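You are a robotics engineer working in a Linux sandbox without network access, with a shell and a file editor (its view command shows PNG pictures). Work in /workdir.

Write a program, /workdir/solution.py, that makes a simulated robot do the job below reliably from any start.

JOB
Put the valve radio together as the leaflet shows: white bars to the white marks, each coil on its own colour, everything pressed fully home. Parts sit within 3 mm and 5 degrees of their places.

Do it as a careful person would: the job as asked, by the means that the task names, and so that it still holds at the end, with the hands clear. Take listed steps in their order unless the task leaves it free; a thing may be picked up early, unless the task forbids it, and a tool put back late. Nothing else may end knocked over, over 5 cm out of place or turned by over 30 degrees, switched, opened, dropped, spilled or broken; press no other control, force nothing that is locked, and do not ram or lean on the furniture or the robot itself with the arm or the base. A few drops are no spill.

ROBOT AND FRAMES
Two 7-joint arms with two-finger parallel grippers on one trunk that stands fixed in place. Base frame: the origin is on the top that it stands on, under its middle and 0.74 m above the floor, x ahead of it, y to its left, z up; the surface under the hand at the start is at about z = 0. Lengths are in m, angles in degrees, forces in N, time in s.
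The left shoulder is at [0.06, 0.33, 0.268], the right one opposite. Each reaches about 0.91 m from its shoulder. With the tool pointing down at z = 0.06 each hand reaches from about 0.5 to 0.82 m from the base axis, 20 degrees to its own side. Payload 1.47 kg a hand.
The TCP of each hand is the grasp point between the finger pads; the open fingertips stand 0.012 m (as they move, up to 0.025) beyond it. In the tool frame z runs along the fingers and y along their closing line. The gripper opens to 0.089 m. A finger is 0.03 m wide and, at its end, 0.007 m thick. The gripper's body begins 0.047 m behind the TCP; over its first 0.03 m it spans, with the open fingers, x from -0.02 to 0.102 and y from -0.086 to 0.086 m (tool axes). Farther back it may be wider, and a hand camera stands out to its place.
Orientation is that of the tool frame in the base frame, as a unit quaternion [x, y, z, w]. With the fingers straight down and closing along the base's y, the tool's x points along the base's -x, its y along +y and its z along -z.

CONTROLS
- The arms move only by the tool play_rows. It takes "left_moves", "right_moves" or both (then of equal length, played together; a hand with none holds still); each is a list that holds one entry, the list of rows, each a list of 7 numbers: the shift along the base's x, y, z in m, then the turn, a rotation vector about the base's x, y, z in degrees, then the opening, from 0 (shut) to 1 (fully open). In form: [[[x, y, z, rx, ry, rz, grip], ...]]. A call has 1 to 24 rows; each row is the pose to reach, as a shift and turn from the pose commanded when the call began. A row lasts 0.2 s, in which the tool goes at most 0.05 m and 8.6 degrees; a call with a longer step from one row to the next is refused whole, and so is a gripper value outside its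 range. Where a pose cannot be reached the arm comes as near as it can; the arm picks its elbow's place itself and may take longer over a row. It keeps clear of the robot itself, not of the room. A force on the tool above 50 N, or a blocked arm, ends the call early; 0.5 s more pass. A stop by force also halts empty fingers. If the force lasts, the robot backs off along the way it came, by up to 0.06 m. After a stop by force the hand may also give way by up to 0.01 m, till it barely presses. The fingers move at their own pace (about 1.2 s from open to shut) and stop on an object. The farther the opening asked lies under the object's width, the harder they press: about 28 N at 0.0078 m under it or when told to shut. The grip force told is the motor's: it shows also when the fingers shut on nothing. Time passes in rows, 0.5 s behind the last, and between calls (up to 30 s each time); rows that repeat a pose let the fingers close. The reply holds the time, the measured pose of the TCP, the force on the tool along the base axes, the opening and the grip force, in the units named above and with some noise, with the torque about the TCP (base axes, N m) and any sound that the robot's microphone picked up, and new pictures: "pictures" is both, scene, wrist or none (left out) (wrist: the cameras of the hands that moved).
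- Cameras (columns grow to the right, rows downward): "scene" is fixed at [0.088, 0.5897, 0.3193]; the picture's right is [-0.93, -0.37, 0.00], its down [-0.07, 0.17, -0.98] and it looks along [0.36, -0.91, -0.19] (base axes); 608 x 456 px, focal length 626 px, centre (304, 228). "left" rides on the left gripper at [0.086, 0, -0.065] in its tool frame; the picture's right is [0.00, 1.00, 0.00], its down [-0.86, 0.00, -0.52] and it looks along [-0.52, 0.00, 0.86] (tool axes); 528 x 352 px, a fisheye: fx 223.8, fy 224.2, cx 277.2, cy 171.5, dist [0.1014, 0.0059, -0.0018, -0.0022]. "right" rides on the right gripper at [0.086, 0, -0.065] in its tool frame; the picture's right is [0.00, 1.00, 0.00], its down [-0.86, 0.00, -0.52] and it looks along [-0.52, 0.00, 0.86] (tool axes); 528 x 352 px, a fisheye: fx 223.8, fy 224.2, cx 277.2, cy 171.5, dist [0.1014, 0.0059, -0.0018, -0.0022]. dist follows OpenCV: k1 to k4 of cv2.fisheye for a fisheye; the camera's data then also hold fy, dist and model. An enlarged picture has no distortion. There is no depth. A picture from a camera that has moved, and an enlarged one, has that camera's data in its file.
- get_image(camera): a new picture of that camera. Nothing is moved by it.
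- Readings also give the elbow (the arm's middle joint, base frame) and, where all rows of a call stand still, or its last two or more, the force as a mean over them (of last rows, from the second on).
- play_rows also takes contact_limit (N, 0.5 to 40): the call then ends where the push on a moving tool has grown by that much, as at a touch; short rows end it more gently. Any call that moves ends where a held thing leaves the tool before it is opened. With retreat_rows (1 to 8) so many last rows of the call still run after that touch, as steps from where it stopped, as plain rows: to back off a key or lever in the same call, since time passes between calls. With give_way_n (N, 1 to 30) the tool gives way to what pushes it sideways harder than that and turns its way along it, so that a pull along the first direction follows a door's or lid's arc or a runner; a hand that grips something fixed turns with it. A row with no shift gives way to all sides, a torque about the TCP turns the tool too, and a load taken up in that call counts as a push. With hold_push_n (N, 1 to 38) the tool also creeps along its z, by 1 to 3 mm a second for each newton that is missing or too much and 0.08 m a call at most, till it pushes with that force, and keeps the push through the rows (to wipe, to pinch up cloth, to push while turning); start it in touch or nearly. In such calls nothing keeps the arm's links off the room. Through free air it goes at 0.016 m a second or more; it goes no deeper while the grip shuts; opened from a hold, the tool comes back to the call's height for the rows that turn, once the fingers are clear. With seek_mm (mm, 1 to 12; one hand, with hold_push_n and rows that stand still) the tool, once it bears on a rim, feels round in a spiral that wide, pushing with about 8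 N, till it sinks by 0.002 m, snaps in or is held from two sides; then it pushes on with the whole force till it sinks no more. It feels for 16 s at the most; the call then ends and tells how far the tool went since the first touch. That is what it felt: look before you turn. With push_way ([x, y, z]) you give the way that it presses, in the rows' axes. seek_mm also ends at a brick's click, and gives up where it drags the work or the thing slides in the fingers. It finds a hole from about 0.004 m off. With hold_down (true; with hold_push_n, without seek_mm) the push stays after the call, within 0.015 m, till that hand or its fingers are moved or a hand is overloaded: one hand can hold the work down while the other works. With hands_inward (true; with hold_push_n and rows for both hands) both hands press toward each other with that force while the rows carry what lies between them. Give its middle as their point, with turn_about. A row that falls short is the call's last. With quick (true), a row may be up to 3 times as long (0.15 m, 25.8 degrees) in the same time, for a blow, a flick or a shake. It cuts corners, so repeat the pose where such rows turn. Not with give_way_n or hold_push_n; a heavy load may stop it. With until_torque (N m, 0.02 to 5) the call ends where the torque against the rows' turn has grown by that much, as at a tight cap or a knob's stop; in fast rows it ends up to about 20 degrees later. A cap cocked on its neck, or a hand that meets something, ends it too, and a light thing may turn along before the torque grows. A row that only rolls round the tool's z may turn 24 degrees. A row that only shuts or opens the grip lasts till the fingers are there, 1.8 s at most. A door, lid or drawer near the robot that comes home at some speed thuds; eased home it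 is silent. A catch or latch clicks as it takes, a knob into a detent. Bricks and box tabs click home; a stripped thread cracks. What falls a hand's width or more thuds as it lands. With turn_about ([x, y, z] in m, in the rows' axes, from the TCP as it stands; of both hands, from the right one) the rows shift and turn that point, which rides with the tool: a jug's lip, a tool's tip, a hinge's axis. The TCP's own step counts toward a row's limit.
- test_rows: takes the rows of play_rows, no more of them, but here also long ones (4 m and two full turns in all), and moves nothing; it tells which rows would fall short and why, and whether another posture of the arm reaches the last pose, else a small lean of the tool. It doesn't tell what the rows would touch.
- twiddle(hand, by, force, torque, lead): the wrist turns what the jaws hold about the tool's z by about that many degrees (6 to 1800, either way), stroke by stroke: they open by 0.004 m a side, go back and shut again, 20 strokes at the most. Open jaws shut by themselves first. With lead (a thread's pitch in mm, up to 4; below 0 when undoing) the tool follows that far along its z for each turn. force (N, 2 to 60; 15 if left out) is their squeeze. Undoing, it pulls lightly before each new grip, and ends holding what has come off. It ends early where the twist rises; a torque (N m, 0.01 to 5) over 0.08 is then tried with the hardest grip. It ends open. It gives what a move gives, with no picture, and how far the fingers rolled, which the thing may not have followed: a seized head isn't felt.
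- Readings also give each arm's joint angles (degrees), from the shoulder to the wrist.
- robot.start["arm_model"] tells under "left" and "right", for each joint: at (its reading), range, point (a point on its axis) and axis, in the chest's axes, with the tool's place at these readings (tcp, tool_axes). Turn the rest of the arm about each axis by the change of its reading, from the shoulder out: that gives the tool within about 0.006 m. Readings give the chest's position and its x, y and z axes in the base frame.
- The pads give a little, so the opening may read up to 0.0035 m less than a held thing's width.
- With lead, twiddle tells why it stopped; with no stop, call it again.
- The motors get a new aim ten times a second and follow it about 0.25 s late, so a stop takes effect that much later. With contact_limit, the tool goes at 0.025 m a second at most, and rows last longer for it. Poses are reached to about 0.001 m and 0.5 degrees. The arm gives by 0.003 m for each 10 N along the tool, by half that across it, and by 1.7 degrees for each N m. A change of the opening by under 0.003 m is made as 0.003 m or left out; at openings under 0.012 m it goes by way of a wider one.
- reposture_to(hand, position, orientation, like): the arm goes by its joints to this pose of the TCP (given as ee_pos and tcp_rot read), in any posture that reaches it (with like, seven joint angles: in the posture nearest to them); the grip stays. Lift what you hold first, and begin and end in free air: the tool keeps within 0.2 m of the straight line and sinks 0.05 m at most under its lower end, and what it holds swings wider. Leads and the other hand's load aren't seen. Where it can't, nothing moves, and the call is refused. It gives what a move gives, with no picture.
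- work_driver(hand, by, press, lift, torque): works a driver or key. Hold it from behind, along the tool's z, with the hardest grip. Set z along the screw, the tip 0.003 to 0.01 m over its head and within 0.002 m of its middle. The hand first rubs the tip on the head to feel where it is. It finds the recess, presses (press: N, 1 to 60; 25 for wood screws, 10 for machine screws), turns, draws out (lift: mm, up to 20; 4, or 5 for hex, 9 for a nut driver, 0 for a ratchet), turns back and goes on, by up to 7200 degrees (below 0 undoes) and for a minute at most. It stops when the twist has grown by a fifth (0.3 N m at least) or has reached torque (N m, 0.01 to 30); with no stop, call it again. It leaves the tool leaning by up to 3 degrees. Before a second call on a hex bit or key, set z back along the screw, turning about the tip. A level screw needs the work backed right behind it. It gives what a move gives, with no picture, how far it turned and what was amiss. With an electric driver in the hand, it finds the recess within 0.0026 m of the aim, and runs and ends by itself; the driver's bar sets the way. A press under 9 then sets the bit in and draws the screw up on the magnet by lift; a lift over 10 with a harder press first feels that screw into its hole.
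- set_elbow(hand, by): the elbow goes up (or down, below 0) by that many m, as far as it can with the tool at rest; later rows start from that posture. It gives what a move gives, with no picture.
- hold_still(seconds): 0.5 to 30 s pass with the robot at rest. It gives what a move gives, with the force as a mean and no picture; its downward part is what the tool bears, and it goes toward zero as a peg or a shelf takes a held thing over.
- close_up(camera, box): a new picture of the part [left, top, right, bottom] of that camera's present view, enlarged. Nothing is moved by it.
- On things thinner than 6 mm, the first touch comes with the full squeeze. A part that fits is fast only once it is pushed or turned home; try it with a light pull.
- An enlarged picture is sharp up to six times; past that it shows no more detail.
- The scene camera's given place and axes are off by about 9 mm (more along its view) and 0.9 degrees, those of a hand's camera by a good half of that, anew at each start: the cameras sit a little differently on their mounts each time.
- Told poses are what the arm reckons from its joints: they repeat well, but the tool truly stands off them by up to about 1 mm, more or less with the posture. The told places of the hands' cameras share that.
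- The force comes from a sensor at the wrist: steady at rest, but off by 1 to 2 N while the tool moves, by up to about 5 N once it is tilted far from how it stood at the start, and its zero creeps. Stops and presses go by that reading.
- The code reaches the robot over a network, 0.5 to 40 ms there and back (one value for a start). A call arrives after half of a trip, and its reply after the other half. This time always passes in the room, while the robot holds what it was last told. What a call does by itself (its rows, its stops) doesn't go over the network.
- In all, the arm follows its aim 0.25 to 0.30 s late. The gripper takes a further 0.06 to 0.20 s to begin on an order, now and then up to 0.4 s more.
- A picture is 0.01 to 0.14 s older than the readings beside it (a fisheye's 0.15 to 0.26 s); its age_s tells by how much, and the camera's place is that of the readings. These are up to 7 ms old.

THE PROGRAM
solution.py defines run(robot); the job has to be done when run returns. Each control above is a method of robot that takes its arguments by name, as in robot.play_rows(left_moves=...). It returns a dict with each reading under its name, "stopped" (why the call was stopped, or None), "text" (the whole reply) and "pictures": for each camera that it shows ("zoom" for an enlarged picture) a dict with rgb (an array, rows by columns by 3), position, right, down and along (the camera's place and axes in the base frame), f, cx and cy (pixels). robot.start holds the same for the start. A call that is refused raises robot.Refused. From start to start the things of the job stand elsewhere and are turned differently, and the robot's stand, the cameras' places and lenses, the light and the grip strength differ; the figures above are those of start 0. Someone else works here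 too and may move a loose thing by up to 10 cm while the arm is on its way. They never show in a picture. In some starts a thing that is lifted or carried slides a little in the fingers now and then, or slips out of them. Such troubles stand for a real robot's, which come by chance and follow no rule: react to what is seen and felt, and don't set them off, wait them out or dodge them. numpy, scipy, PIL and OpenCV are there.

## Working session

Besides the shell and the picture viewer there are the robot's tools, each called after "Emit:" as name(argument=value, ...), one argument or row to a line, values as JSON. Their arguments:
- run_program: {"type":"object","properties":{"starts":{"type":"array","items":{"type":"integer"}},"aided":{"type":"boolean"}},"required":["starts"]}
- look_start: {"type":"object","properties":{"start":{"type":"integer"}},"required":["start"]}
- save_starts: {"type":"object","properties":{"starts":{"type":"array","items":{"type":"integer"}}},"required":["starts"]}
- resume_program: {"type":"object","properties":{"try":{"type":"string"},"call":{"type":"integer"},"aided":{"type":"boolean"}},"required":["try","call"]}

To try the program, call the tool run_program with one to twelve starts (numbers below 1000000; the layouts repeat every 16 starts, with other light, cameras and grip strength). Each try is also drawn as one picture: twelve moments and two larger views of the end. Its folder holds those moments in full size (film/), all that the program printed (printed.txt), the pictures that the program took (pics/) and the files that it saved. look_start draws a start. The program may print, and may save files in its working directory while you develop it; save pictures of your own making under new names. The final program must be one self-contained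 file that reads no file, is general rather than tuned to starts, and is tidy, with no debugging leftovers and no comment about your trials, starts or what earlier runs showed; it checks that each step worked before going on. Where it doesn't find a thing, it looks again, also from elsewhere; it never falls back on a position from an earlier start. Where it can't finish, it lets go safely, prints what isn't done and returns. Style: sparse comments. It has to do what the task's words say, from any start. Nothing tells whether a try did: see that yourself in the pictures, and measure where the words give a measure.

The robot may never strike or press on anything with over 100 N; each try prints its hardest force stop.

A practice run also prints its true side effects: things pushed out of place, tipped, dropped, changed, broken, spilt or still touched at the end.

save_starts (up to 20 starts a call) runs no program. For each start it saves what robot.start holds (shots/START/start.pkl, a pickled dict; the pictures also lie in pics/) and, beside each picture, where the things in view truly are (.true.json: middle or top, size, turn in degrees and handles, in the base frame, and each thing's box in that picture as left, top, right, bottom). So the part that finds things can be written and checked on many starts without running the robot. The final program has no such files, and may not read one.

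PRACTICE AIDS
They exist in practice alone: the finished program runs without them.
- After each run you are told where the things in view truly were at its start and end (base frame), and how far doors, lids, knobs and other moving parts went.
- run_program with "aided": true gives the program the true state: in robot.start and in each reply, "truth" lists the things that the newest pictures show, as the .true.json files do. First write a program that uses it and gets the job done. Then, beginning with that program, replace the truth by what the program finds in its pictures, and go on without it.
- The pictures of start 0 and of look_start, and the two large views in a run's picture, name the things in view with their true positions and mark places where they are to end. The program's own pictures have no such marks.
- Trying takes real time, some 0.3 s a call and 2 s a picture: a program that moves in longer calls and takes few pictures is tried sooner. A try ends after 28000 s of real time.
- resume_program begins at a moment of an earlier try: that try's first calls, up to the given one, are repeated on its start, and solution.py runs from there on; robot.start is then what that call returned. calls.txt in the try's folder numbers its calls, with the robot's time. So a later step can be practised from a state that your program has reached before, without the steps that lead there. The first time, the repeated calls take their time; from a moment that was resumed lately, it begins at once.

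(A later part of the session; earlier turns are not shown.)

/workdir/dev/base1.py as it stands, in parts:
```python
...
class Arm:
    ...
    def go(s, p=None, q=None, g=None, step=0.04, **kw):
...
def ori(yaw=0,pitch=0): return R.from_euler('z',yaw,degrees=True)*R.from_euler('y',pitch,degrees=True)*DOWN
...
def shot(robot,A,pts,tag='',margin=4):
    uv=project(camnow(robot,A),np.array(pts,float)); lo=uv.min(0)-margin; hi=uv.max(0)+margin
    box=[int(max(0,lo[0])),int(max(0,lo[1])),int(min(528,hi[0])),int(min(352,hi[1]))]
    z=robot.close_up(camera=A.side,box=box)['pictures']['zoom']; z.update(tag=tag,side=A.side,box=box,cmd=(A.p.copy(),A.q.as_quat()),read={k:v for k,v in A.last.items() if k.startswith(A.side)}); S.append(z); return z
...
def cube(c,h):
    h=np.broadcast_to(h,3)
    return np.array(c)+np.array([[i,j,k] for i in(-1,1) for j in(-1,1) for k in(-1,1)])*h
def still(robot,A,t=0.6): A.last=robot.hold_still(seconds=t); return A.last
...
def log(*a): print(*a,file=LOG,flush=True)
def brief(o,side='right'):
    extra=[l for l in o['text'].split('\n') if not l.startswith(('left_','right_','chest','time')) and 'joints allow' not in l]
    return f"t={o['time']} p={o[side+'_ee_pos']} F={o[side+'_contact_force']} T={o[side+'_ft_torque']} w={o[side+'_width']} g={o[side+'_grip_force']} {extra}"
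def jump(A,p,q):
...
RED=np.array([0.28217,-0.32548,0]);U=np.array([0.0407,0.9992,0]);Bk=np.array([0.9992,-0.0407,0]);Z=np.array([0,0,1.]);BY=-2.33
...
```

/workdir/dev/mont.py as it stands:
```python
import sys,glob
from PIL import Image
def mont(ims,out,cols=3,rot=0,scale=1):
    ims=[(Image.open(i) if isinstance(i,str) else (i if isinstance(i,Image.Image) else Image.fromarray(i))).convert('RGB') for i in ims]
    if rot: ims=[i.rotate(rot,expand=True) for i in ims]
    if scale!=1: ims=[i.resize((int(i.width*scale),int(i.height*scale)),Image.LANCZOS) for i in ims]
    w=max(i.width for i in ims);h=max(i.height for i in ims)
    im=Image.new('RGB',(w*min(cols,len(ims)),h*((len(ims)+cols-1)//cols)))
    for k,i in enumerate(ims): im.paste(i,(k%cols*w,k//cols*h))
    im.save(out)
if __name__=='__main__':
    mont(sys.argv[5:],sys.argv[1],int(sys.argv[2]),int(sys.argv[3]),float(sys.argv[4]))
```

```bash
cd /workdir; python3 - <<'EOF'
import sys;sys.path.insert(0,'dev')
from vis0 import *
S=pickle.load(open('runs/008_start0/S.pkl','rb'))
T={z['tag']:z for z in S}
mont([T[t]['rgb'] for t in ('v1 held','v1 over','big held','big over','red held','red over','can over','xtal held','xtal over','plug over','ck over','bk over')],'v/a.png',6,180,0.62)
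EOF
cp dev/base1.py solution.py; cat >> solution.py <<'EOF'
def run(robot):
  try:
    global VERB
    VERB=False
    L=Arm(robot,'left'); A=Arm(robot,'right')
    jump(L,[0.33,0.25,0.35],ori(90)); jump(A,[0.4,-0.3,0.35],ori(10,0)); jump(A,[0.4,-0.3,0.35],ori(180,0))
    def push(n,rows=10,**kw):
        o=robot.play_rows(right_moves=[[[0,0,0,0,0,0,A.g]]*rows],hold_push_n=n,**kw); A.p=np.array(o['right_ee_pos']); return o
    def own(T,top=44):
        o=still(robot,A); F0=np.array(o['right_contact_force']); 
        for k in range(22):
            F=np.array(o['right_contact_force'])-F0
            o=A.go(A.p+[F[0]*0.0002,F[1]*0.0002,-min(0.0015,(top-F[2])*0.0002)])
            S.append(dict(tag='f',cmd=A.p.copy(),q=A.q.as_quat(),o={k:v for k,v in o.items() if k.startswith('right')}))
            log('  own',((A.p-T)*1e3).round(1),((o['right_ee_pos']-T)*1e3).round(1),o['right_contact_force'],'snap' in o['text'] or '',o['stopped'] or '')
            if 'snap' in o['text'] or o['stopped']: break
    for name,P,z,w,D,mode,yaw,h in (('v1',RED+0.062*(U+Bk),0.08,0.045,[55,104,25],0,-90,0.102),('v2',RED+0.062*Bk-0.064*U,0.08,0.045,[55,38,25],1,-90,0.102),('v3',RED+0.062*Bk-0.124*U,0.08,0.045,[55,-28,25],2,-90,0.102),('green',RED-0.124*U,0.08,0.04,[0,19,30],3,0,0.076),('can',np.array([0.4158,-0.3673,0]),0.075,0.056,[0,19,40],2,180,0.073)):
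        A.go(g=w/0.089); jump(A,P+0.22*Z,ori(yaw+BY))
        o=A.go(P+(z+0.02)*Z); o=A.go(P+z*Z,contact_limit=8)
        A.go(g=0); o=A.go(P+(z+0.02)*Z,step=0.005); A.go(P+0.23*Z)
        T=C+np.array(D)/1000+[0,0,z]
        if name=='can': yaw=-30
        jump(A,[T[0],T[1],0.23],ori(yaw)); A.go(T+(0.02)*Z)
        o=A.go(T-0.003*Z,contact_limit=6,step=0.004); A.p=np.array(o['right_ee_pos']); log(name,' touch',((A.p-T)*1e3).round(1))
        if mode>=2:
            push(10); log(' pre',((A.p-T)*1e3).round(1))
            A.go(g=w/0.089); T[2]+=h-z+0.025; A.go(T+0.02*Z); A.go(g=0); o=A.go(T-0.003*Z,contact_limit=4,step=0.004); A.p=np.array(o['right_ee_pos']); log(' top',((A.p-T)*1e3).round(1))
        if mode in (0,3):
            for n in (12,24,38):
                try: o=push(n,give_way_n=1.5); log(' push',n,((A.p-T)*1e3).round(1),brief(o)[35:],o['right_tcp_rot'])
                except robot.Refused as e: log(e); break
        else: own(T)
        log(sorted(k for k in A.last if not k.startswith(('left','right'))))
        o=still(robot,A,1); log(' after',((o['right_ee_pos']-T)*1e3).round(1),o['right_contact_force'])
        o=A.go(np.array(o['right_ee_pos'])); log(' relax',((o['right_ee_pos']-T)*1e3).round(1),o['right_contact_force'])
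        if mode<2: A.go(g=w/0.089)
        A.go([T[0],T[1],0.22])
  finally:
    pickle.dump(S,open('S.pkl','wb'))
EOF
```

```text
(no output)
```

View /workdir/v/a.png

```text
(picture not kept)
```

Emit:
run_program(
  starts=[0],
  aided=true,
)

```text
start 0: the program ran to its end; ended at 225 s after 151 calls; force stops 0; side effects: none; picture: runs/009_start0/film.png
truly, at the start (base frame, m): radio chassis middle [0.323, -0.065, 0.028], turned -90.0 degrees; small valve middle [0.346, -0.267, 0.055], turned 88.0 degrees; small valve middle [0.341, -0.392, 0.055], turned 88.0 degrees; small valve middle [0.339, -0.452, 0.055], turned 88.0 degrees; big valve middle [0.344, -0.329, 0.068], turned 88.0 degrees; red coil middle [0.282, -0.326, 0.042], turned 88.0 degrees; green coil middle [0.277, -0.45, 0.042], turned 88.0 degrees; screening can middle [0.415, -0.368, 0.037], turned 90.0 degrees; screening can middle [0.497, -0.447, 0.037], turned 92.0 degrees; brown crystal middle [0.279, -0.39, 0.03], turned 88.0 degrees; yellow voltage plug middle [0.284, -0.264, 0.025], turned 88.0 degrees; small cream knob middle [0.414, -0.236, 0.01], turned 113.0 degrees; big black knob middle [0.41, -0.302, 0.01], turned 92.0 degrees; small cream knob middle [0.461, -0.205, 0.01], turned 63.0 degrees; leaflet middle [0.604, -0.177, 0.133], turned -86.0 degrees; teal cell middle [0.316, 0.158, 0.038], turned 10.0 degrees
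truly, at the end (base frame, m): radio chassis middle [0.323, -0.065, 0.028], turned -90.0 degrees; small valve middle [0.399, 0.118, 0.024], turned 162.0 degrees; small valve middle [0.378, -0.027, 0.086], turned 90.0 degrees; small valve middle [0.383, -0.095, 0.093], turned 80.0 degrees; big valve middle [0.344, -0.328, 0.068], turned 88.0 degrees; red coil middle [0.282, -0.326, 0.042], turned 88.0 degrees; green coil middle [0.323, -0.047, 0.072], turned 90.0 degrees; screening can middle [0.323, -0.047, 0.079], turned -117.0 degrees; screening can middle [0.497, -0.447, 0.037], turned 92.0 degrees; brown crystal middle [0.279, -0.39, 0.03], turned 88.0 degrees; yellow voltage plug middle [0.284, -0.264, 0.025], turned 88.0 degrees; small cream knob middle [0.414, -0.236, 0.01], turned 113.0 degrees; big black knob middle [0.41, -0.302, 0.01], turned 92.0 degrees; small cream knob middle [0.461, -0.205, 0.01], turned 63.0 degrees; teal cell middle [0.316, 0.158, 0.038], turned 10.0 degrees; teal cell middle [0.27, 0.158, 0.038], turned -130.0 degrees
```

```bash
cd /workdir; D=$(ls -d runs/* | tail -1); cat $D/log.txt | sed 's/T=\[[^]]*\]//'
```

```text
v1  touch [ 0.9  0.3 11.9]
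 push 12 [ 2.2  2.  11.2] =[0.2, -1.3, 11.7]  w=0.0324 g=28.3 [] [0.713, 0.702, -0.002, -0.003]
 push 24 [ 3.8  5.  10.1] =[0.2, 1.1, 22.4]  w=0.0324 g=27.4 [] [0.717, 0.697, -0.001, -0.007]
 push 38 [ 3.8  8.8 -0.4] =[-0.9, 0.7, 34.6]  w=0.0324 g=27.4 [] [0.714, 0.7, 0.005, -0.012]
['chest axes', 'chest position', 'pictures', 'stopped', 'stopped in row 5 (right hand)', 'text', 'time', 'truth']
 after [ 3.8  8.8 -0.5] [-0.9, 0.9, 34.5]
 relax [ 3.8  8.7 -0.5] [-0.9, 0.7, 34.5]
v2  touch [ 0.6  0.2 12.5]
  own [ 0.6  0.2 11. ] [ 0.7  0.4 11.9] [1.4, 0.4, 2.2]  
  own [0.9 0.3 9.5] [ 0.8  0.5 11.5] [1.2, 0.0, 5.4]  
  own [1.2 0.3 8. ] [ 0.9  0.7 11.5] [0.2, -0.9, 8.4]  
  own [1.3 0.2 6.5] [ 1.   0.6 11.5] [-1.0, -0.2, 10.2]  
  own [1.1 0.1 5. ] [ 1.2  1.  11.5] [-1.9, -2.6, 14.0]  
  own [ 0.8 -0.4  3.5] [ 1.1  1.  11.5] [-1.8, -1.6, 15.6]  
  own [ 0.5 -0.7  2. ] [ 1.1  1.5 11.4] [-2.8, -1.9, 19.1]  
  own [-0.1 -1.   0.5] [ 1.2  1.8 11.3] [-2.7, -1.0, 20.3]  
  own [-0.6 -1.2 -1. ] [ 1.5  2.1 11.1] [-1.7, -0.8, 22.6]  
  own [-0.9 -1.3 -2.5] [ 1.7  2.3 10.6] [-2.0, 0.0, 24.3]  
  own [-1.2 -1.3 -4. ] [ 1.7  2.4 10.6] [-2.7, -0.4, 26.0]  
  own [-1.7 -1.4 -5.5] [ 2.   2.7 10.3] [-1.5, -0.3, 28.2]  
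  own [-2.  -1.4 -7. ] [ 2.4  3.6 10.1] [-1.6, 0.0, 29.5]  
  own [-2.3 -1.4 -8.5] [2.6 4.1 9.6] [-1.1, 0.3, 30.9]  
  own [ -2.4  -1.3 -10. ] [2.7 4.4 9.4] [-1.2, 0.9, 32.2]  
  own [ -2.6  -1.1 -11.5] [3.2 5.7 8.2] [1.0, 2.1, 30.3]  
  own [ -2.4  -0.7 -13. ] [1.7 4.5 3.1] [-0.7, 1.1, 26.9]  
  own [ -2.5  -0.4 -14.5] [1.8 4.5 3.1] [-1.8, 0.5, 29.2]  
  own [ -2.8  -0.3 -16. ] [1.9 4.6 3. ] [-2.1, -2.0, 31.7]  
  own [ -3.2  -0.7 -17.5] [1.9 4.6 2.8] [-1.9, -1.2, 34.7]  
  own [ -3.5  -0.9 -19. ] [1.8 4.9 2.3] [-2.5, -1.3, 35.6]  
  own [ -4.   -1.2 -20.5] [1.4 5.  0.8] [-1.2, -0.8, 35.6]  
['chest axes', 'chest position', 'pictures', 'stopped', 'text', 'time', 'truth']
 after [1.4 5.  0.8] [-1.4, -0.8, 35.6]
 relax [2.1 4.  0.9] [2.9, -0.9, 2.9]
v3  touch [ 0.7  0.1 10.9]
 pre [ 1.8  1.6 10.8]
 top [-1.1 -1.2 12.5]
  own [-1.1 -1.2 11. ] [-1.1 -1.1 12.5] [-0.7, -0.2, 2.8]  
  own [-1.1 -1.2  9.5] [-1.1 -0.9 12.5] [-0.7, -0.5, 5.7]  
  own [-1.2 -1.3  8. ] [-0.2 -0.9 12.4] [-1.1, -0.6, 9.0]  
  own [-1.3 -1.3  6.5] [-0.3 -0.4 12.4] [-1.4, -1.0, 10.5]  
  own [-1.5 -1.5  5. ] [ 0.2 -0.5 12.5] [-1.5, -1.0, 12.4]  
  own [-1.7 -1.7  3.5] [ 0.6 -0.2 12.6] [-1.8, -1.2, 15.3]  
  own [-1.9 -1.9  2. ] [ 1.   0.1 12.6] [-1.8, -1.1, 18.3]  
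  own [-2.2 -2.   0.5] [ 1.5  0.4 12.6] [-1.9, -1.3, 19.9]  
  own [-2.5 -2.3 -1. ] [ 1.2  1.1 12.7] [-2.3, -1.0, 22.7]  
  own [-2.8 -2.4 -2.5] [ 1.2  0.7 12.6] [-2.1, -1.1, 24.6]  
  own [-3.2 -2.6 -4. ] [ 2.   0.6 12.5] [-2.3, -1.0, 27.5]  
  own [-3.5 -2.8 -5.5] [ 1.6  1.6 12.5] [-2.3, -1.1, 29.0]  
  own [-3.9 -2.9 -7. ] [ 1.5  1.8 12.5] [-2.8, -1.4, 32.0]  
  own [-4.3 -3.2 -8.5] [ 2.   1.3 12.5] [-2.6, -1.2, 33.6]  
  own [ -4.8  -3.4 -10. ] [ 1.4  1.5 12.5] [-3.1, -1.1, 35.2]  
  own [ -5.3  -3.6 -11.5] [ 2.   1.5 12.5] [-2.9, -1.0, 38.6]  
  own [ -5.8  -3.7 -12.7] [ 1.6  2.4 12.4] [-3.2, -0.9, 40.1]  
  own [ -6.3  -3.9 -13.6] [ 1.1  2.3 12.4] [-3.3, -1.0, 41.4]  
  own [ -6.9  -4.  -14.2] [ 0.6  2.4 12.2] [-3.5, -1.1, 43.2]  
  own [ -7.5  -4.2 -14.4] [ 0.6  2.4 12.2] [-3.6, -1.1, 43.0]  
  own [ -8.1  -4.4 -14.7] [-0.2  2.  12.3] [-3.0, -1.7, 43.5]  
  own [ -8.6  -4.7 -14.9] [-0.2  2.  12.2] [-3.0, -1.9, 43.4]  
['chest axes', 'chest position', 'pictures', 'stopped', 'text', 'time', 'truth']
 after [-0.2  1.9 12.2] [-3.0, -1.8, 43.6]
 relax [-0.2  1.  12.6] [-0.4, -0.3, 1.5]
green  touch [ 0.5 -0.5 11.1]
 pre [0.9 0.  9.5]
 top [ 0.3  0.7 10.1]
 push 12 [0.2 1.9 5.5]  F=[-1.1, -0.8, 12.2]  w=0.0 g=22.4 [] [0.0, 1.0, 0.002, -0.002]
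 push 24 [0.5 2.3 3.9]  F=[-0.2, -2.2, 24.0]  w=0.0 g=22.9 [] [0.0, 1.0, -0.003, -0.004]
 push 38 [-0.1  0.  -0.7]  F=[-0.8, -0.3, 36.6]  w=0.0 g=21.9 ['heard: snap'] [0.001, 1.0, -0.004, -0.001]
['chest axes', 'chest position', 'pictures', 'stopped', 'stopped in row 4 (right hand)', 'text', 'time', 'truth']
 after [-0.1  0.  -0.7] [-0.8, -0.5, 36.6]
 relax [-0.1  0.  -0.7] [-0.8, -0.4, 36.7]
can  touch [0.4 0.2 7.3]
 pre [0.7 0.4 3. ]
 top [-0.1 -0.1  2.8]
  own [-0.1 -0.1  1.3] [-0.1  0.1  2.7] [-0.9, -0.7, 2.7]  
  own [-0.2 -0.1 -0.2] [0.2 0.4 2.6] [-1.5, -1.3, 6.5]  
  own [-0.3 -0.2 -1.7] [0.1 0.7 2.5] [-1.1, -2.0, 8.2]  
  own [-0.4 -0.5 -3.2] [0.2 0.4 2.4] [-1.4, -1.7, 11.6]  
  own [-0.6 -0.7 -4.7] [0.6 0.8 2.3] [-1.7, -1.6, 13.0]  
  own [-0.8 -0.9 -6.2] [1.  1.4 2.2] [-2.1, -1.2, 16.4]  
  own [-1.1 -1.  -7.7] [1.  1.9 2.1] [-1.3, -1.4, 17.5]  
  own [-1.3 -1.1 -9.2] [1.  1.9 2.1] [-1.3, -1.2, 19.1]  
  own [ -1.4  -1.2 -10.7] [1.3 2.2 2. ] [-2.6, -2.5, 23.3]  
  own [ -1.8  -1.6 -12.2] [1.2 1.7 1.9] [-2.4, -2.3, 24.4]  
  own [ -2.2  -1.9 -13.7] [1.2 2.2 2. ] [-3.4, -4.0, 28.7]  
  own [ -2.7  -2.5 -15.2] [1.1 1.9 1.9] [-3.0, -3.5, 29.9]  
  own [ -3.2  -3.1 -16.7] [-0.3 -0.3  1. ] [-5.3, -8.2, 33.8] True 
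['chest axes', 'chest position', 'heard', 'pictures', 'stopped', 'text', 'time', 'truth']
 after [-0.2 -0.2  1. ] [-7.4, -8.2, 35.0]
 relax [-0.2 -0.2  1.5] [-0.6, -1.1, 1.8]
```

```bash
cd /workdir; cp dev/base1.py solution.py; cat >> solution.py <<'EOF'
def run(robot):
  try:
    global VERB
    VERB=False
    L=Arm(robot,'left'); A=Arm(robot,'right')
    jump(L,[0.378,0.14,0.3],ori(-90,-45)); jump(L,[0.378,0.14,0.14],ori(-90,-45)); jump(A,[0.4,-0.3,0.35],ori(10,0))
    def push(n,rows=10,**kw):
        o=robot.play_rows(right_moves=[[[0,0,0,0,0,0,A.g]]*rows],hold_push_n=n,**kw); A.last=o; return o
    rel=lambda: ((A.last['right_ee_pos']-T)*1e3).round(1)
    for name,P,z,w,D,yaw in (('green',RED-0.124*U,0.08,0.04,[0,96,30],0),('v1',RED+0.062*(U+Bk),0.08,0.045,[55,104,25],90)):
        A.go(g=w/0.089); jump(A,P+0.22*Z,ori(yaw+BY))
        o=A.go(P+(z+0.02)*Z); o=A.go(P+z*Z,contact_limit=8)
        o=A.go(g=0); log(name,'grip',((o['right_ee_pos']-P-z*Z)*1e3).round(1)); o=A.go(P+(z+0.02)*Z,step=0.005); A.go(P+0.23*Z)
        T=C+np.array(D)/1000+[0,0,z]
        if name=='green': jump(A,[0.35,-0.3,0.3],ori(20))
        jump(A,[T[0],T[1],0.23],ori(yaw)); A.go(T+(0.02)*Z)
        side=lambda tag: shot(robot,L,cube([T[0],T[1],0.085],[0.02,0,0.05]),tag)
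        still(robot,A); side(name)
        E=[(0,0),(0.6,0),(1.2,0),(1.8,0),(-0.6,0),(-1.2,0),(-1.8,0),(0,0.6),(0,1.2),(0,1.8),(0,-0.6),(0,-1.2),(0,-1.8)]
        for e in (E if name=='green' else [(0,0),(0.7,0),(-0.7,0),(0,0.7),(0,-0.7),(0,0)]):
            e3=np.array([*e,0])/1000
            A.go(T+e3+0.016*Z); still(robot,A); out=[rel()]
            for h in (0.012,0.010,0.008):
                o=A.go(T+e3+h*Z,step=0.001); out+=[rel()[2],o['right_contact_force']]
            log(e,*out)
            if name=='v1': side(str(e))
            o=A.go(T+e3+0.018*Z,step=0.003)
        A.go(T+0.016*Z); A.go(T+0.005*Z,step=0.001); log('end',rel(),brief(A.last))
        A.go(g=w/0.089); A.go([T[0],T[1],0.22]); jump(A,[0.35,-0.2,0.3],ori(-100))
  finally:
    pickle.dump(S,open('S.pkl','wb'))
EOF
```

```text
(no output)
```

Emit:
run_program(
  starts=[0],
  aided=true,
)

```text
start 0: the program ran to its end; ended at 224 s after 156 calls; force stops 0; side effects: none; picture: runs/010_start0/film.png
truly, at the start (base frame, m): radio chassis middle [0.323, -0.065, 0.028], turned -90.0 degrees; small valve middle [0.346, -0.267, 0.055], turned 88.0 degrees; small valve middle [0.341, -0.392, 0.055], turned 88.0 degrees; small valve middle [0.339, -0.452, 0.055], turned 88.0 degrees; big valve middle [0.344, -0.329, 0.068], turned 88.0 degrees; red coil middle [0.282, -0.326, 0.042], turned 88.0 degrees; green coil middle [0.277, -0.45, 0.042], turned 88.0 degrees; screening can middle [0.415, -0.368, 0.037], turned 90.0 degrees; screening can middle [0.497, -0.447, 0.037], turned 92.0 degrees; brown crystal middle [0.279, -0.39, 0.03], turned 88.0 degrees; yellow voltage plug middle [0.284, -0.264, 0.025], turned 88.0 degrees; small cream knob middle [0.414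, -0.236, 0.01], turned 113.0 degrees; big black knob middle [0.41, -0.302, 0.01], turned 92.0 degrees; small cream knob middle [0.461, -0.205, 0.01], turned 63.0 degrees; leaflet middle [0.604, -0.177, 0.133], turned -86.0 degrees; teal cell middle [0.316, 0.158, 0.038], turned 10.0 degrees
truly, at the end (base frame, m): radio chassis middle [0.323, -0.065, 0.028], turned -90.0 degrees; small valve middle [0.378, 0.038, 0.086], turned 90.0 degrees; small valve middle [0.341, -0.392, 0.055], turned 88.0 degrees; small valve middle [0.339, -0.452, 0.055], turned 88.0 degrees; big valve middle [0.344, -0.329, 0.068], turned 88.0 degrees; red coil middle [0.282, -0.326, 0.042], turned 88.0 degrees; green coil middle [0.323, 0.03, 0.083], turned 90.0 degrees; screening can middle [0.415, -0.368, 0.037], turned 90.0 degrees; screening can middle [0.497, -0.447, 0.037], turned 92.0 degrees; brown crystal middle [0.279, -0.39, 0.03], turned 88.0 degrees; yellow voltage plug middle [0.284, -0.264, 0.025], turned 88.0 degrees; small cream knob middle [0.414, -0.236, 0.01], turned 113.0 degrees; big black knob middle [0.41, -0.302, 0.01], turned 92.0 degrees; small cream knob middle [0.461, -0.205, 0.01], turned 63.0 degrees; teal cell middle [0.316, 0.158, 0.038], turned 10.0 degrees; teal cell middle [0.316, 0.2, 0.038], turned 80.0 degrees
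```

```bash
cd /workdir; D=$(ls -d runs/* | tail -1); cat $D/log.txt | sed 's/T=\[[^]]*\]//'; python3 dev/mont.py v/a.png 4 0 0.9 $(ls $D/pics/*zoom*.png)
```

```text
green grip [-0.6  0.5  0.2]
(0, 0) [ 0.   0.  15.9] 11.8 [-0.5, -1.5, 0.5] 10.9 [-0.6, -1.4, 2.4] 10.4 [-1.2, -1.9, 4.4]
(0.6, 0) [ 0.1 -0.3 16. ] 12.4 [0.2, -0.4, -0.2] 11.3 [-0.9, -1.0, 2.2] 10.5 [-1.3, -1.8, 4.6]
(1.2, 0) [ 0.8  0.  15.9] 12.6 [-0.1, -0.3, -0.3] 11.4 [-0.6, -0.9, 2.0] 10.6 [-1.3, -1.4, 4.7]
(1.8, 0) [ 1.5  0.1 15.8] 12.4 [-0.4, -0.2, 0.0] 11.4 [-2.5, -1.7, 2.6] 10.2 [-2.6, -2.7, 5.8]
(-0.6, 0) [-0.2  0.4 15.9] 12.5 [0.3, -0.5, 1.1] 11.2 [1.9, -0.4, 2.3] 10.5 [1.8, -1.1, 5.1]
(-1.2, 0) [-1.5  0.  15.9] 12.9 [0.5, 0.0, 0.6] 10.9 [0.6, -1.2, 2.6] 10.4 [0.7, -1.5, 5.3]
(-1.8, 0) [-1.5  0.1 16. ] 12.5 [0.0, -0.6, 0.2] 11.7 [2.2, -0.7, 1.7] 10.7 [1.5, -1.3, 5.0]
(0, 0.6) [ 0.4  0.3 15.6] 12.7 [-1.3, -0.9, 2.3] 11.1 [-1.6, -1.4, 3.1] 10.4 [-1.9, -1.8, 5.1]
(0, 1.2) [-0.1  0.8 15.9] 12.4 [-0.4, -0.5, 0.0] 11.2 [-0.3, -2.9, 2.9] 10.7 [-0.9, -3.9, 5.1]
(0, 1.8) [ 0.3  1.4 16.5] 12.7 [-0.3, -1.0, 1.6] 12.6 [-1.7, -3.3, 6.9] 12.6 [-2.1, -5.1, 9.3]
(0, -0.6) [-0.3 -0.5 15.7] 12.3 [-0.6, 0.1, -0.1] 11.3 [-1.1, 1.5, 2.4] 10.6 [-1.6, -0.1, 4.7]
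(0, -1.2) [ 0.1 -1.  15.7] 12.2 [-0.5, -0.1, -0.2] 11.2 [-1.3, 1.6, 3.0] 10.2 [-2.0, 1.0, 4.9]
(0, -1.8) [-0.4 -2.1 15.7] 12.5 [-0.3, 0.3, 0.7] 11.4 [-1.3, 1.6, 3.3] 10.7 [-0.7, 1.7, 4.2]
end [0.5 0.2 9.2] t=139.2 p=[0.3238, 0.0307, 0.1192] F=[-2.8, -3.5, 9.6]  w=0.03 g=27.8 []
v1 grip [-0.7 -0.2  0.1]
(0, 0) [ 0.5  0.5 16.5] 12.0 [-0.3, 0.1, -0.3] 11.5 [-1.7, -0.5, 1.7] 10.0 [-1.8, -0.5, 3.9]
(0.7, 0) [ 0.9  0.2 16.4] 12.3 [-0.6, -0.2, -0.2] 11.4 [-2.0, 0.4, 2.3] 10.0 [-2.1, 0.0, 4.2]
(-0.7, 0) [-0.6 -0.2 16.3] 12.4 [-0.5, -0.1, 0.0] 10.9 [0.1, -0.2, 1.2] 10.1 [-0.4, -0.9, 3.1]
(0, 0.7) [ 0.3  1.4 16.1] 12.6 [-0.3, -0.5, -0.5] 10.6 [-1.3, -0.1, 1.5] 9.8 [-1.4, -0.8, 3.7]
(0, -0.7) [ 0.6 -0.1 16.2] 12.6 [-0.3, -0.6, -0.2] 10.6 [0.6, 1.1, 1.8] 9.6 [-0.4, -0.5, 4.5]
(0, 0) [-0.3  0.  15.5] 11.2 [-0.1, -0.4, 0.1] 10.6 [0.0, -1.0, 2.2] 9.4 [-0.2, -1.4, 4.5]
end [0.2 0.5 6.5] t=215.7 p=[0.3785, 0.039, 0.1115] F=[-0.6, -0.2, 4.3]  w=0.0328 g=28.1 []
```

View /workdir/v/a.png

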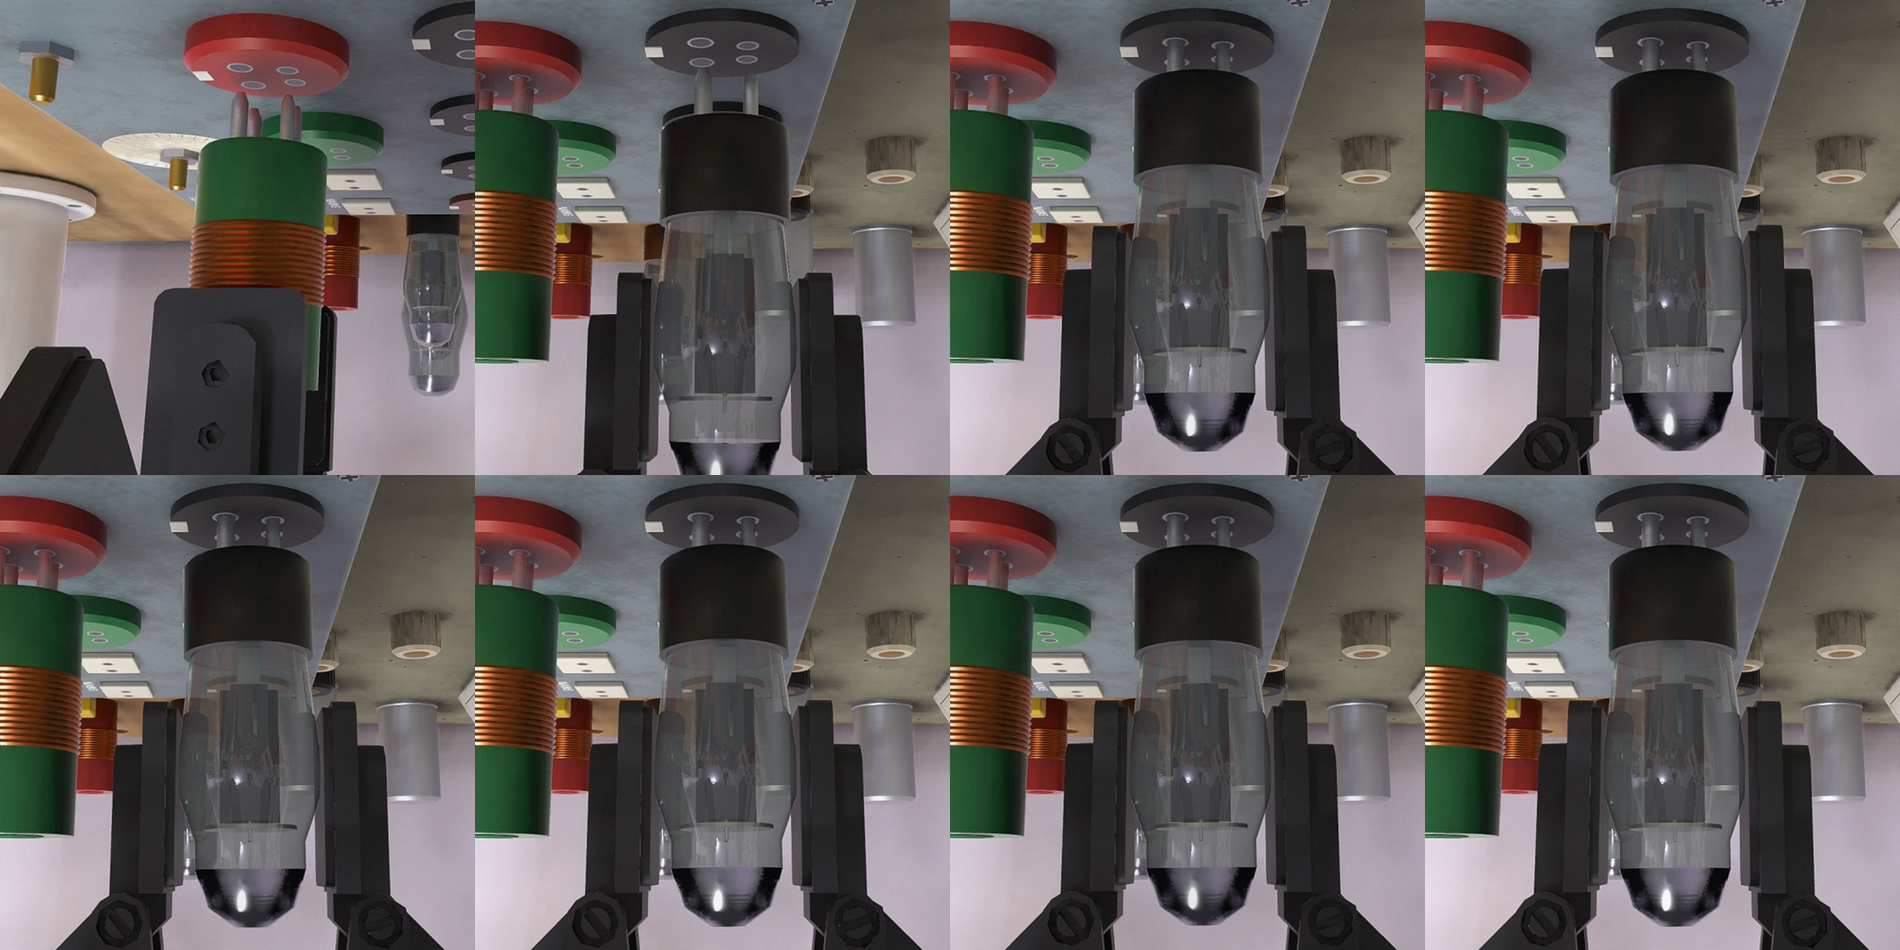

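```bash
cd /workdir; cp dev/base1.py solution.py; cat >> solution.py <<'EOF'
def run(robot):
    global VERB
    VERB=False
    L=Arm(robot,'left'); A=Arm(robot,'right')
    jump(L,[0.33,0.25,0.35],ori(90)); jump(A,[0.4,-0.3,0.35],ori(10,0)); jump(A,[0.4,-0.3,0.35],ori(180,0))
    def tru(P):
        T=robot.get_image(camera='right')['truth']; T=T['things'] if isinstance(T,dict) else T
        t=min(T,key=lambda t:np.linalg.norm(np.array(t['centre'][:2])-P[:2])); return t['yaw'],t['tilt']
    for name,P,z,w,y0,offs in (('v1',RED+0.062*(U+Bk),0.08,0.045,-90,(4,16,30)),('big',RED+0.062*Bk,0.093,0.055,-90,(4,16,30)),('green',RED-0.124*U,0.085,0.04,-180,(4,16,30))):
      for off in offs:
        A.go(g=w/0.089); jump(A,P+0.18*Z,ori(y0+BY+off)); out=[tru(P)]
        A.go(P+(z+0.01)*Z); A.go(P+z*Z,contact_limit=8)
        o=A.go(g=0); out+=[o['right_width'],tru(P)]; o=A.go(P+(z+0.004)*Z); out+=[o['right_width'],tru(P)]
        o=still(robot,A,15); out+=[o['right_width'],tru(P)]
        A.go(P+z*Z); A.go(g=w/0.089); A.go(P+0.18*Z); log(name,'closing',87.7+off,*out)
EOF
```

```text
(no output)
```

Emit:
run_program(
  starts=[0],
  aided=true,
)

```text
start 0: the program ran to its end; ended at 249 s after 129 calls; force stops 0; side effects: none; picture: runs/011_start0/film.png
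truly, at the start (base frame, m): radio chassis middle [0.323, -0.065, 0.028], turned -90.0 degrees; small valve middle [0.346, -0.267, 0.055], turned 88.0 degrees; small valve middle [0.341, -0.392, 0.055], turned 88.0 degrees; small valve middle [0.339, -0.452, 0.055], turned 88.0 degrees; big valve middle [0.344, -0.329, 0.068], turned 88.0 degrees; red coil middle [0.282, -0.326, 0.042], turned 88.0 degrees; green coil middle [0.277, -0.45, 0.042], turned 88.0 degrees; screening can middle [0.415, -0.368, 0.037], turned 90.0 degrees; screening can middle [0.497, -0.447, 0.037], turned 92.0 degrees; brown crystal middle [0.279, -0.39, 0.03], turned 88.0 degrees; yellow voltage plug middle [0.284, -0.264, 0.025], turned 88.0 degrees; small cream knob middle [0.414, -0.236, 0.01], turned 113.0 degrees; big black knob middle [0.41, -0.302, 0.01], turned 92.0 degrees; small cream knob middle [0.461, -0.205, 0.01], turned 63.0 degrees; leaflet middle [0.604, -0.177, 0.133], turned -86.0 degrees; teal cell middle [0.316, 0.158, 0.038], turned 10.0 degrees
truly, at the end (base frame, m): radio chassis middle [0.323, -0.065, 0.028], turned -90.0 degrees; small valve middle [0.347, -0.267, 0.055], turned 88.0 degrees; small valve middle [0.341, -0.392, 0.055], turned 88.0 degrees; small valve middle [0.339, -0.452, 0.055], turned 88.0 degrees; big valve middle [0.345, -0.328, 0.068], turned 88.0 degrees; red coil middle [0.282, -0.326, 0.042], turned 88.0 degrees; green coil middle [0.278, -0.449, 0.042], turned 87.0 degrees; screening can middle [0.415, -0.368, 0.037], turned 90.0 degrees; screening can middle [0.497, -0.447, 0.037], turned 92.0 degrees; brown crystal middle [0.279, -0.39, 0.03], turned 88.0 degrees; yellow voltage plug middle [0.284, -0.264, 0.025], turned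 88.0 degrees; small cream knob middle [0.414, -0.236, 0.01], turned 113.0 degrees; big black knob middle [0.41, -0.302, 0.01], turned 92.0 degrees; small cream knob middle [0.461, -0.205, 0.01], turned 63.0 degrees; valve block middle [0.311, -0.358, 0.01], turned -92.0 degrees; teal cell middle [0.316, 0.242, 0.038], turned -60.0 degrees
```

```bash
cd /workdir; D=$(ls -d runs/* | tail -1); cat $D/log.txt | sed 's/T=\[[^]]*\]//'
```

```text
v1 closing 91.7 (88.0, 0) 0.0324 (88.0, 0) 0.0324 (88.0, 0) 0.0324 (88.0, 0)
v1 closing 103.7 (88.0, 0) 0.0324 (88.0, 0) 0.0324 (88.0, 0) 0.0324 (88.0, 0)
v1 closing 117.7 (88.0, 0) 0.0324 (88.0, 0) 0.0324 (88.0, 0) 0.0324 (88.0, 0)
big closing 91.7 (88.0, 0) 0.0416 (88.0, 0) 0.0416 (88.0, 0) 0.0416 (88.0, 0)
big closing 103.7 (88.0, 0) 0.0412 (88.0, 0) 0.0412 (88.0, 0) 0.0412 (88.0, 0)
big closing 117.7 (88.0, 0) 0.0412 (88.0, 0) 0.0412 (88.0, 0) 0.0412 (88.0, 0)
green closing 91.7 (88.0, 0) 0.03 (88.0, 0) 0.03 (88.0, 0) 0.03 (88.0, 0)
green closing 103.7 (88.0, 0) 0.0296 (87.0, 0) 0.0296 (87.0, 0) 0.0296 (88.0, 0)
green closing 117.7 (88.0, 0) 0.0296 (88.0, 0) 0.0296 (88.0, 0) 0.0296 (87.0, 0)
```

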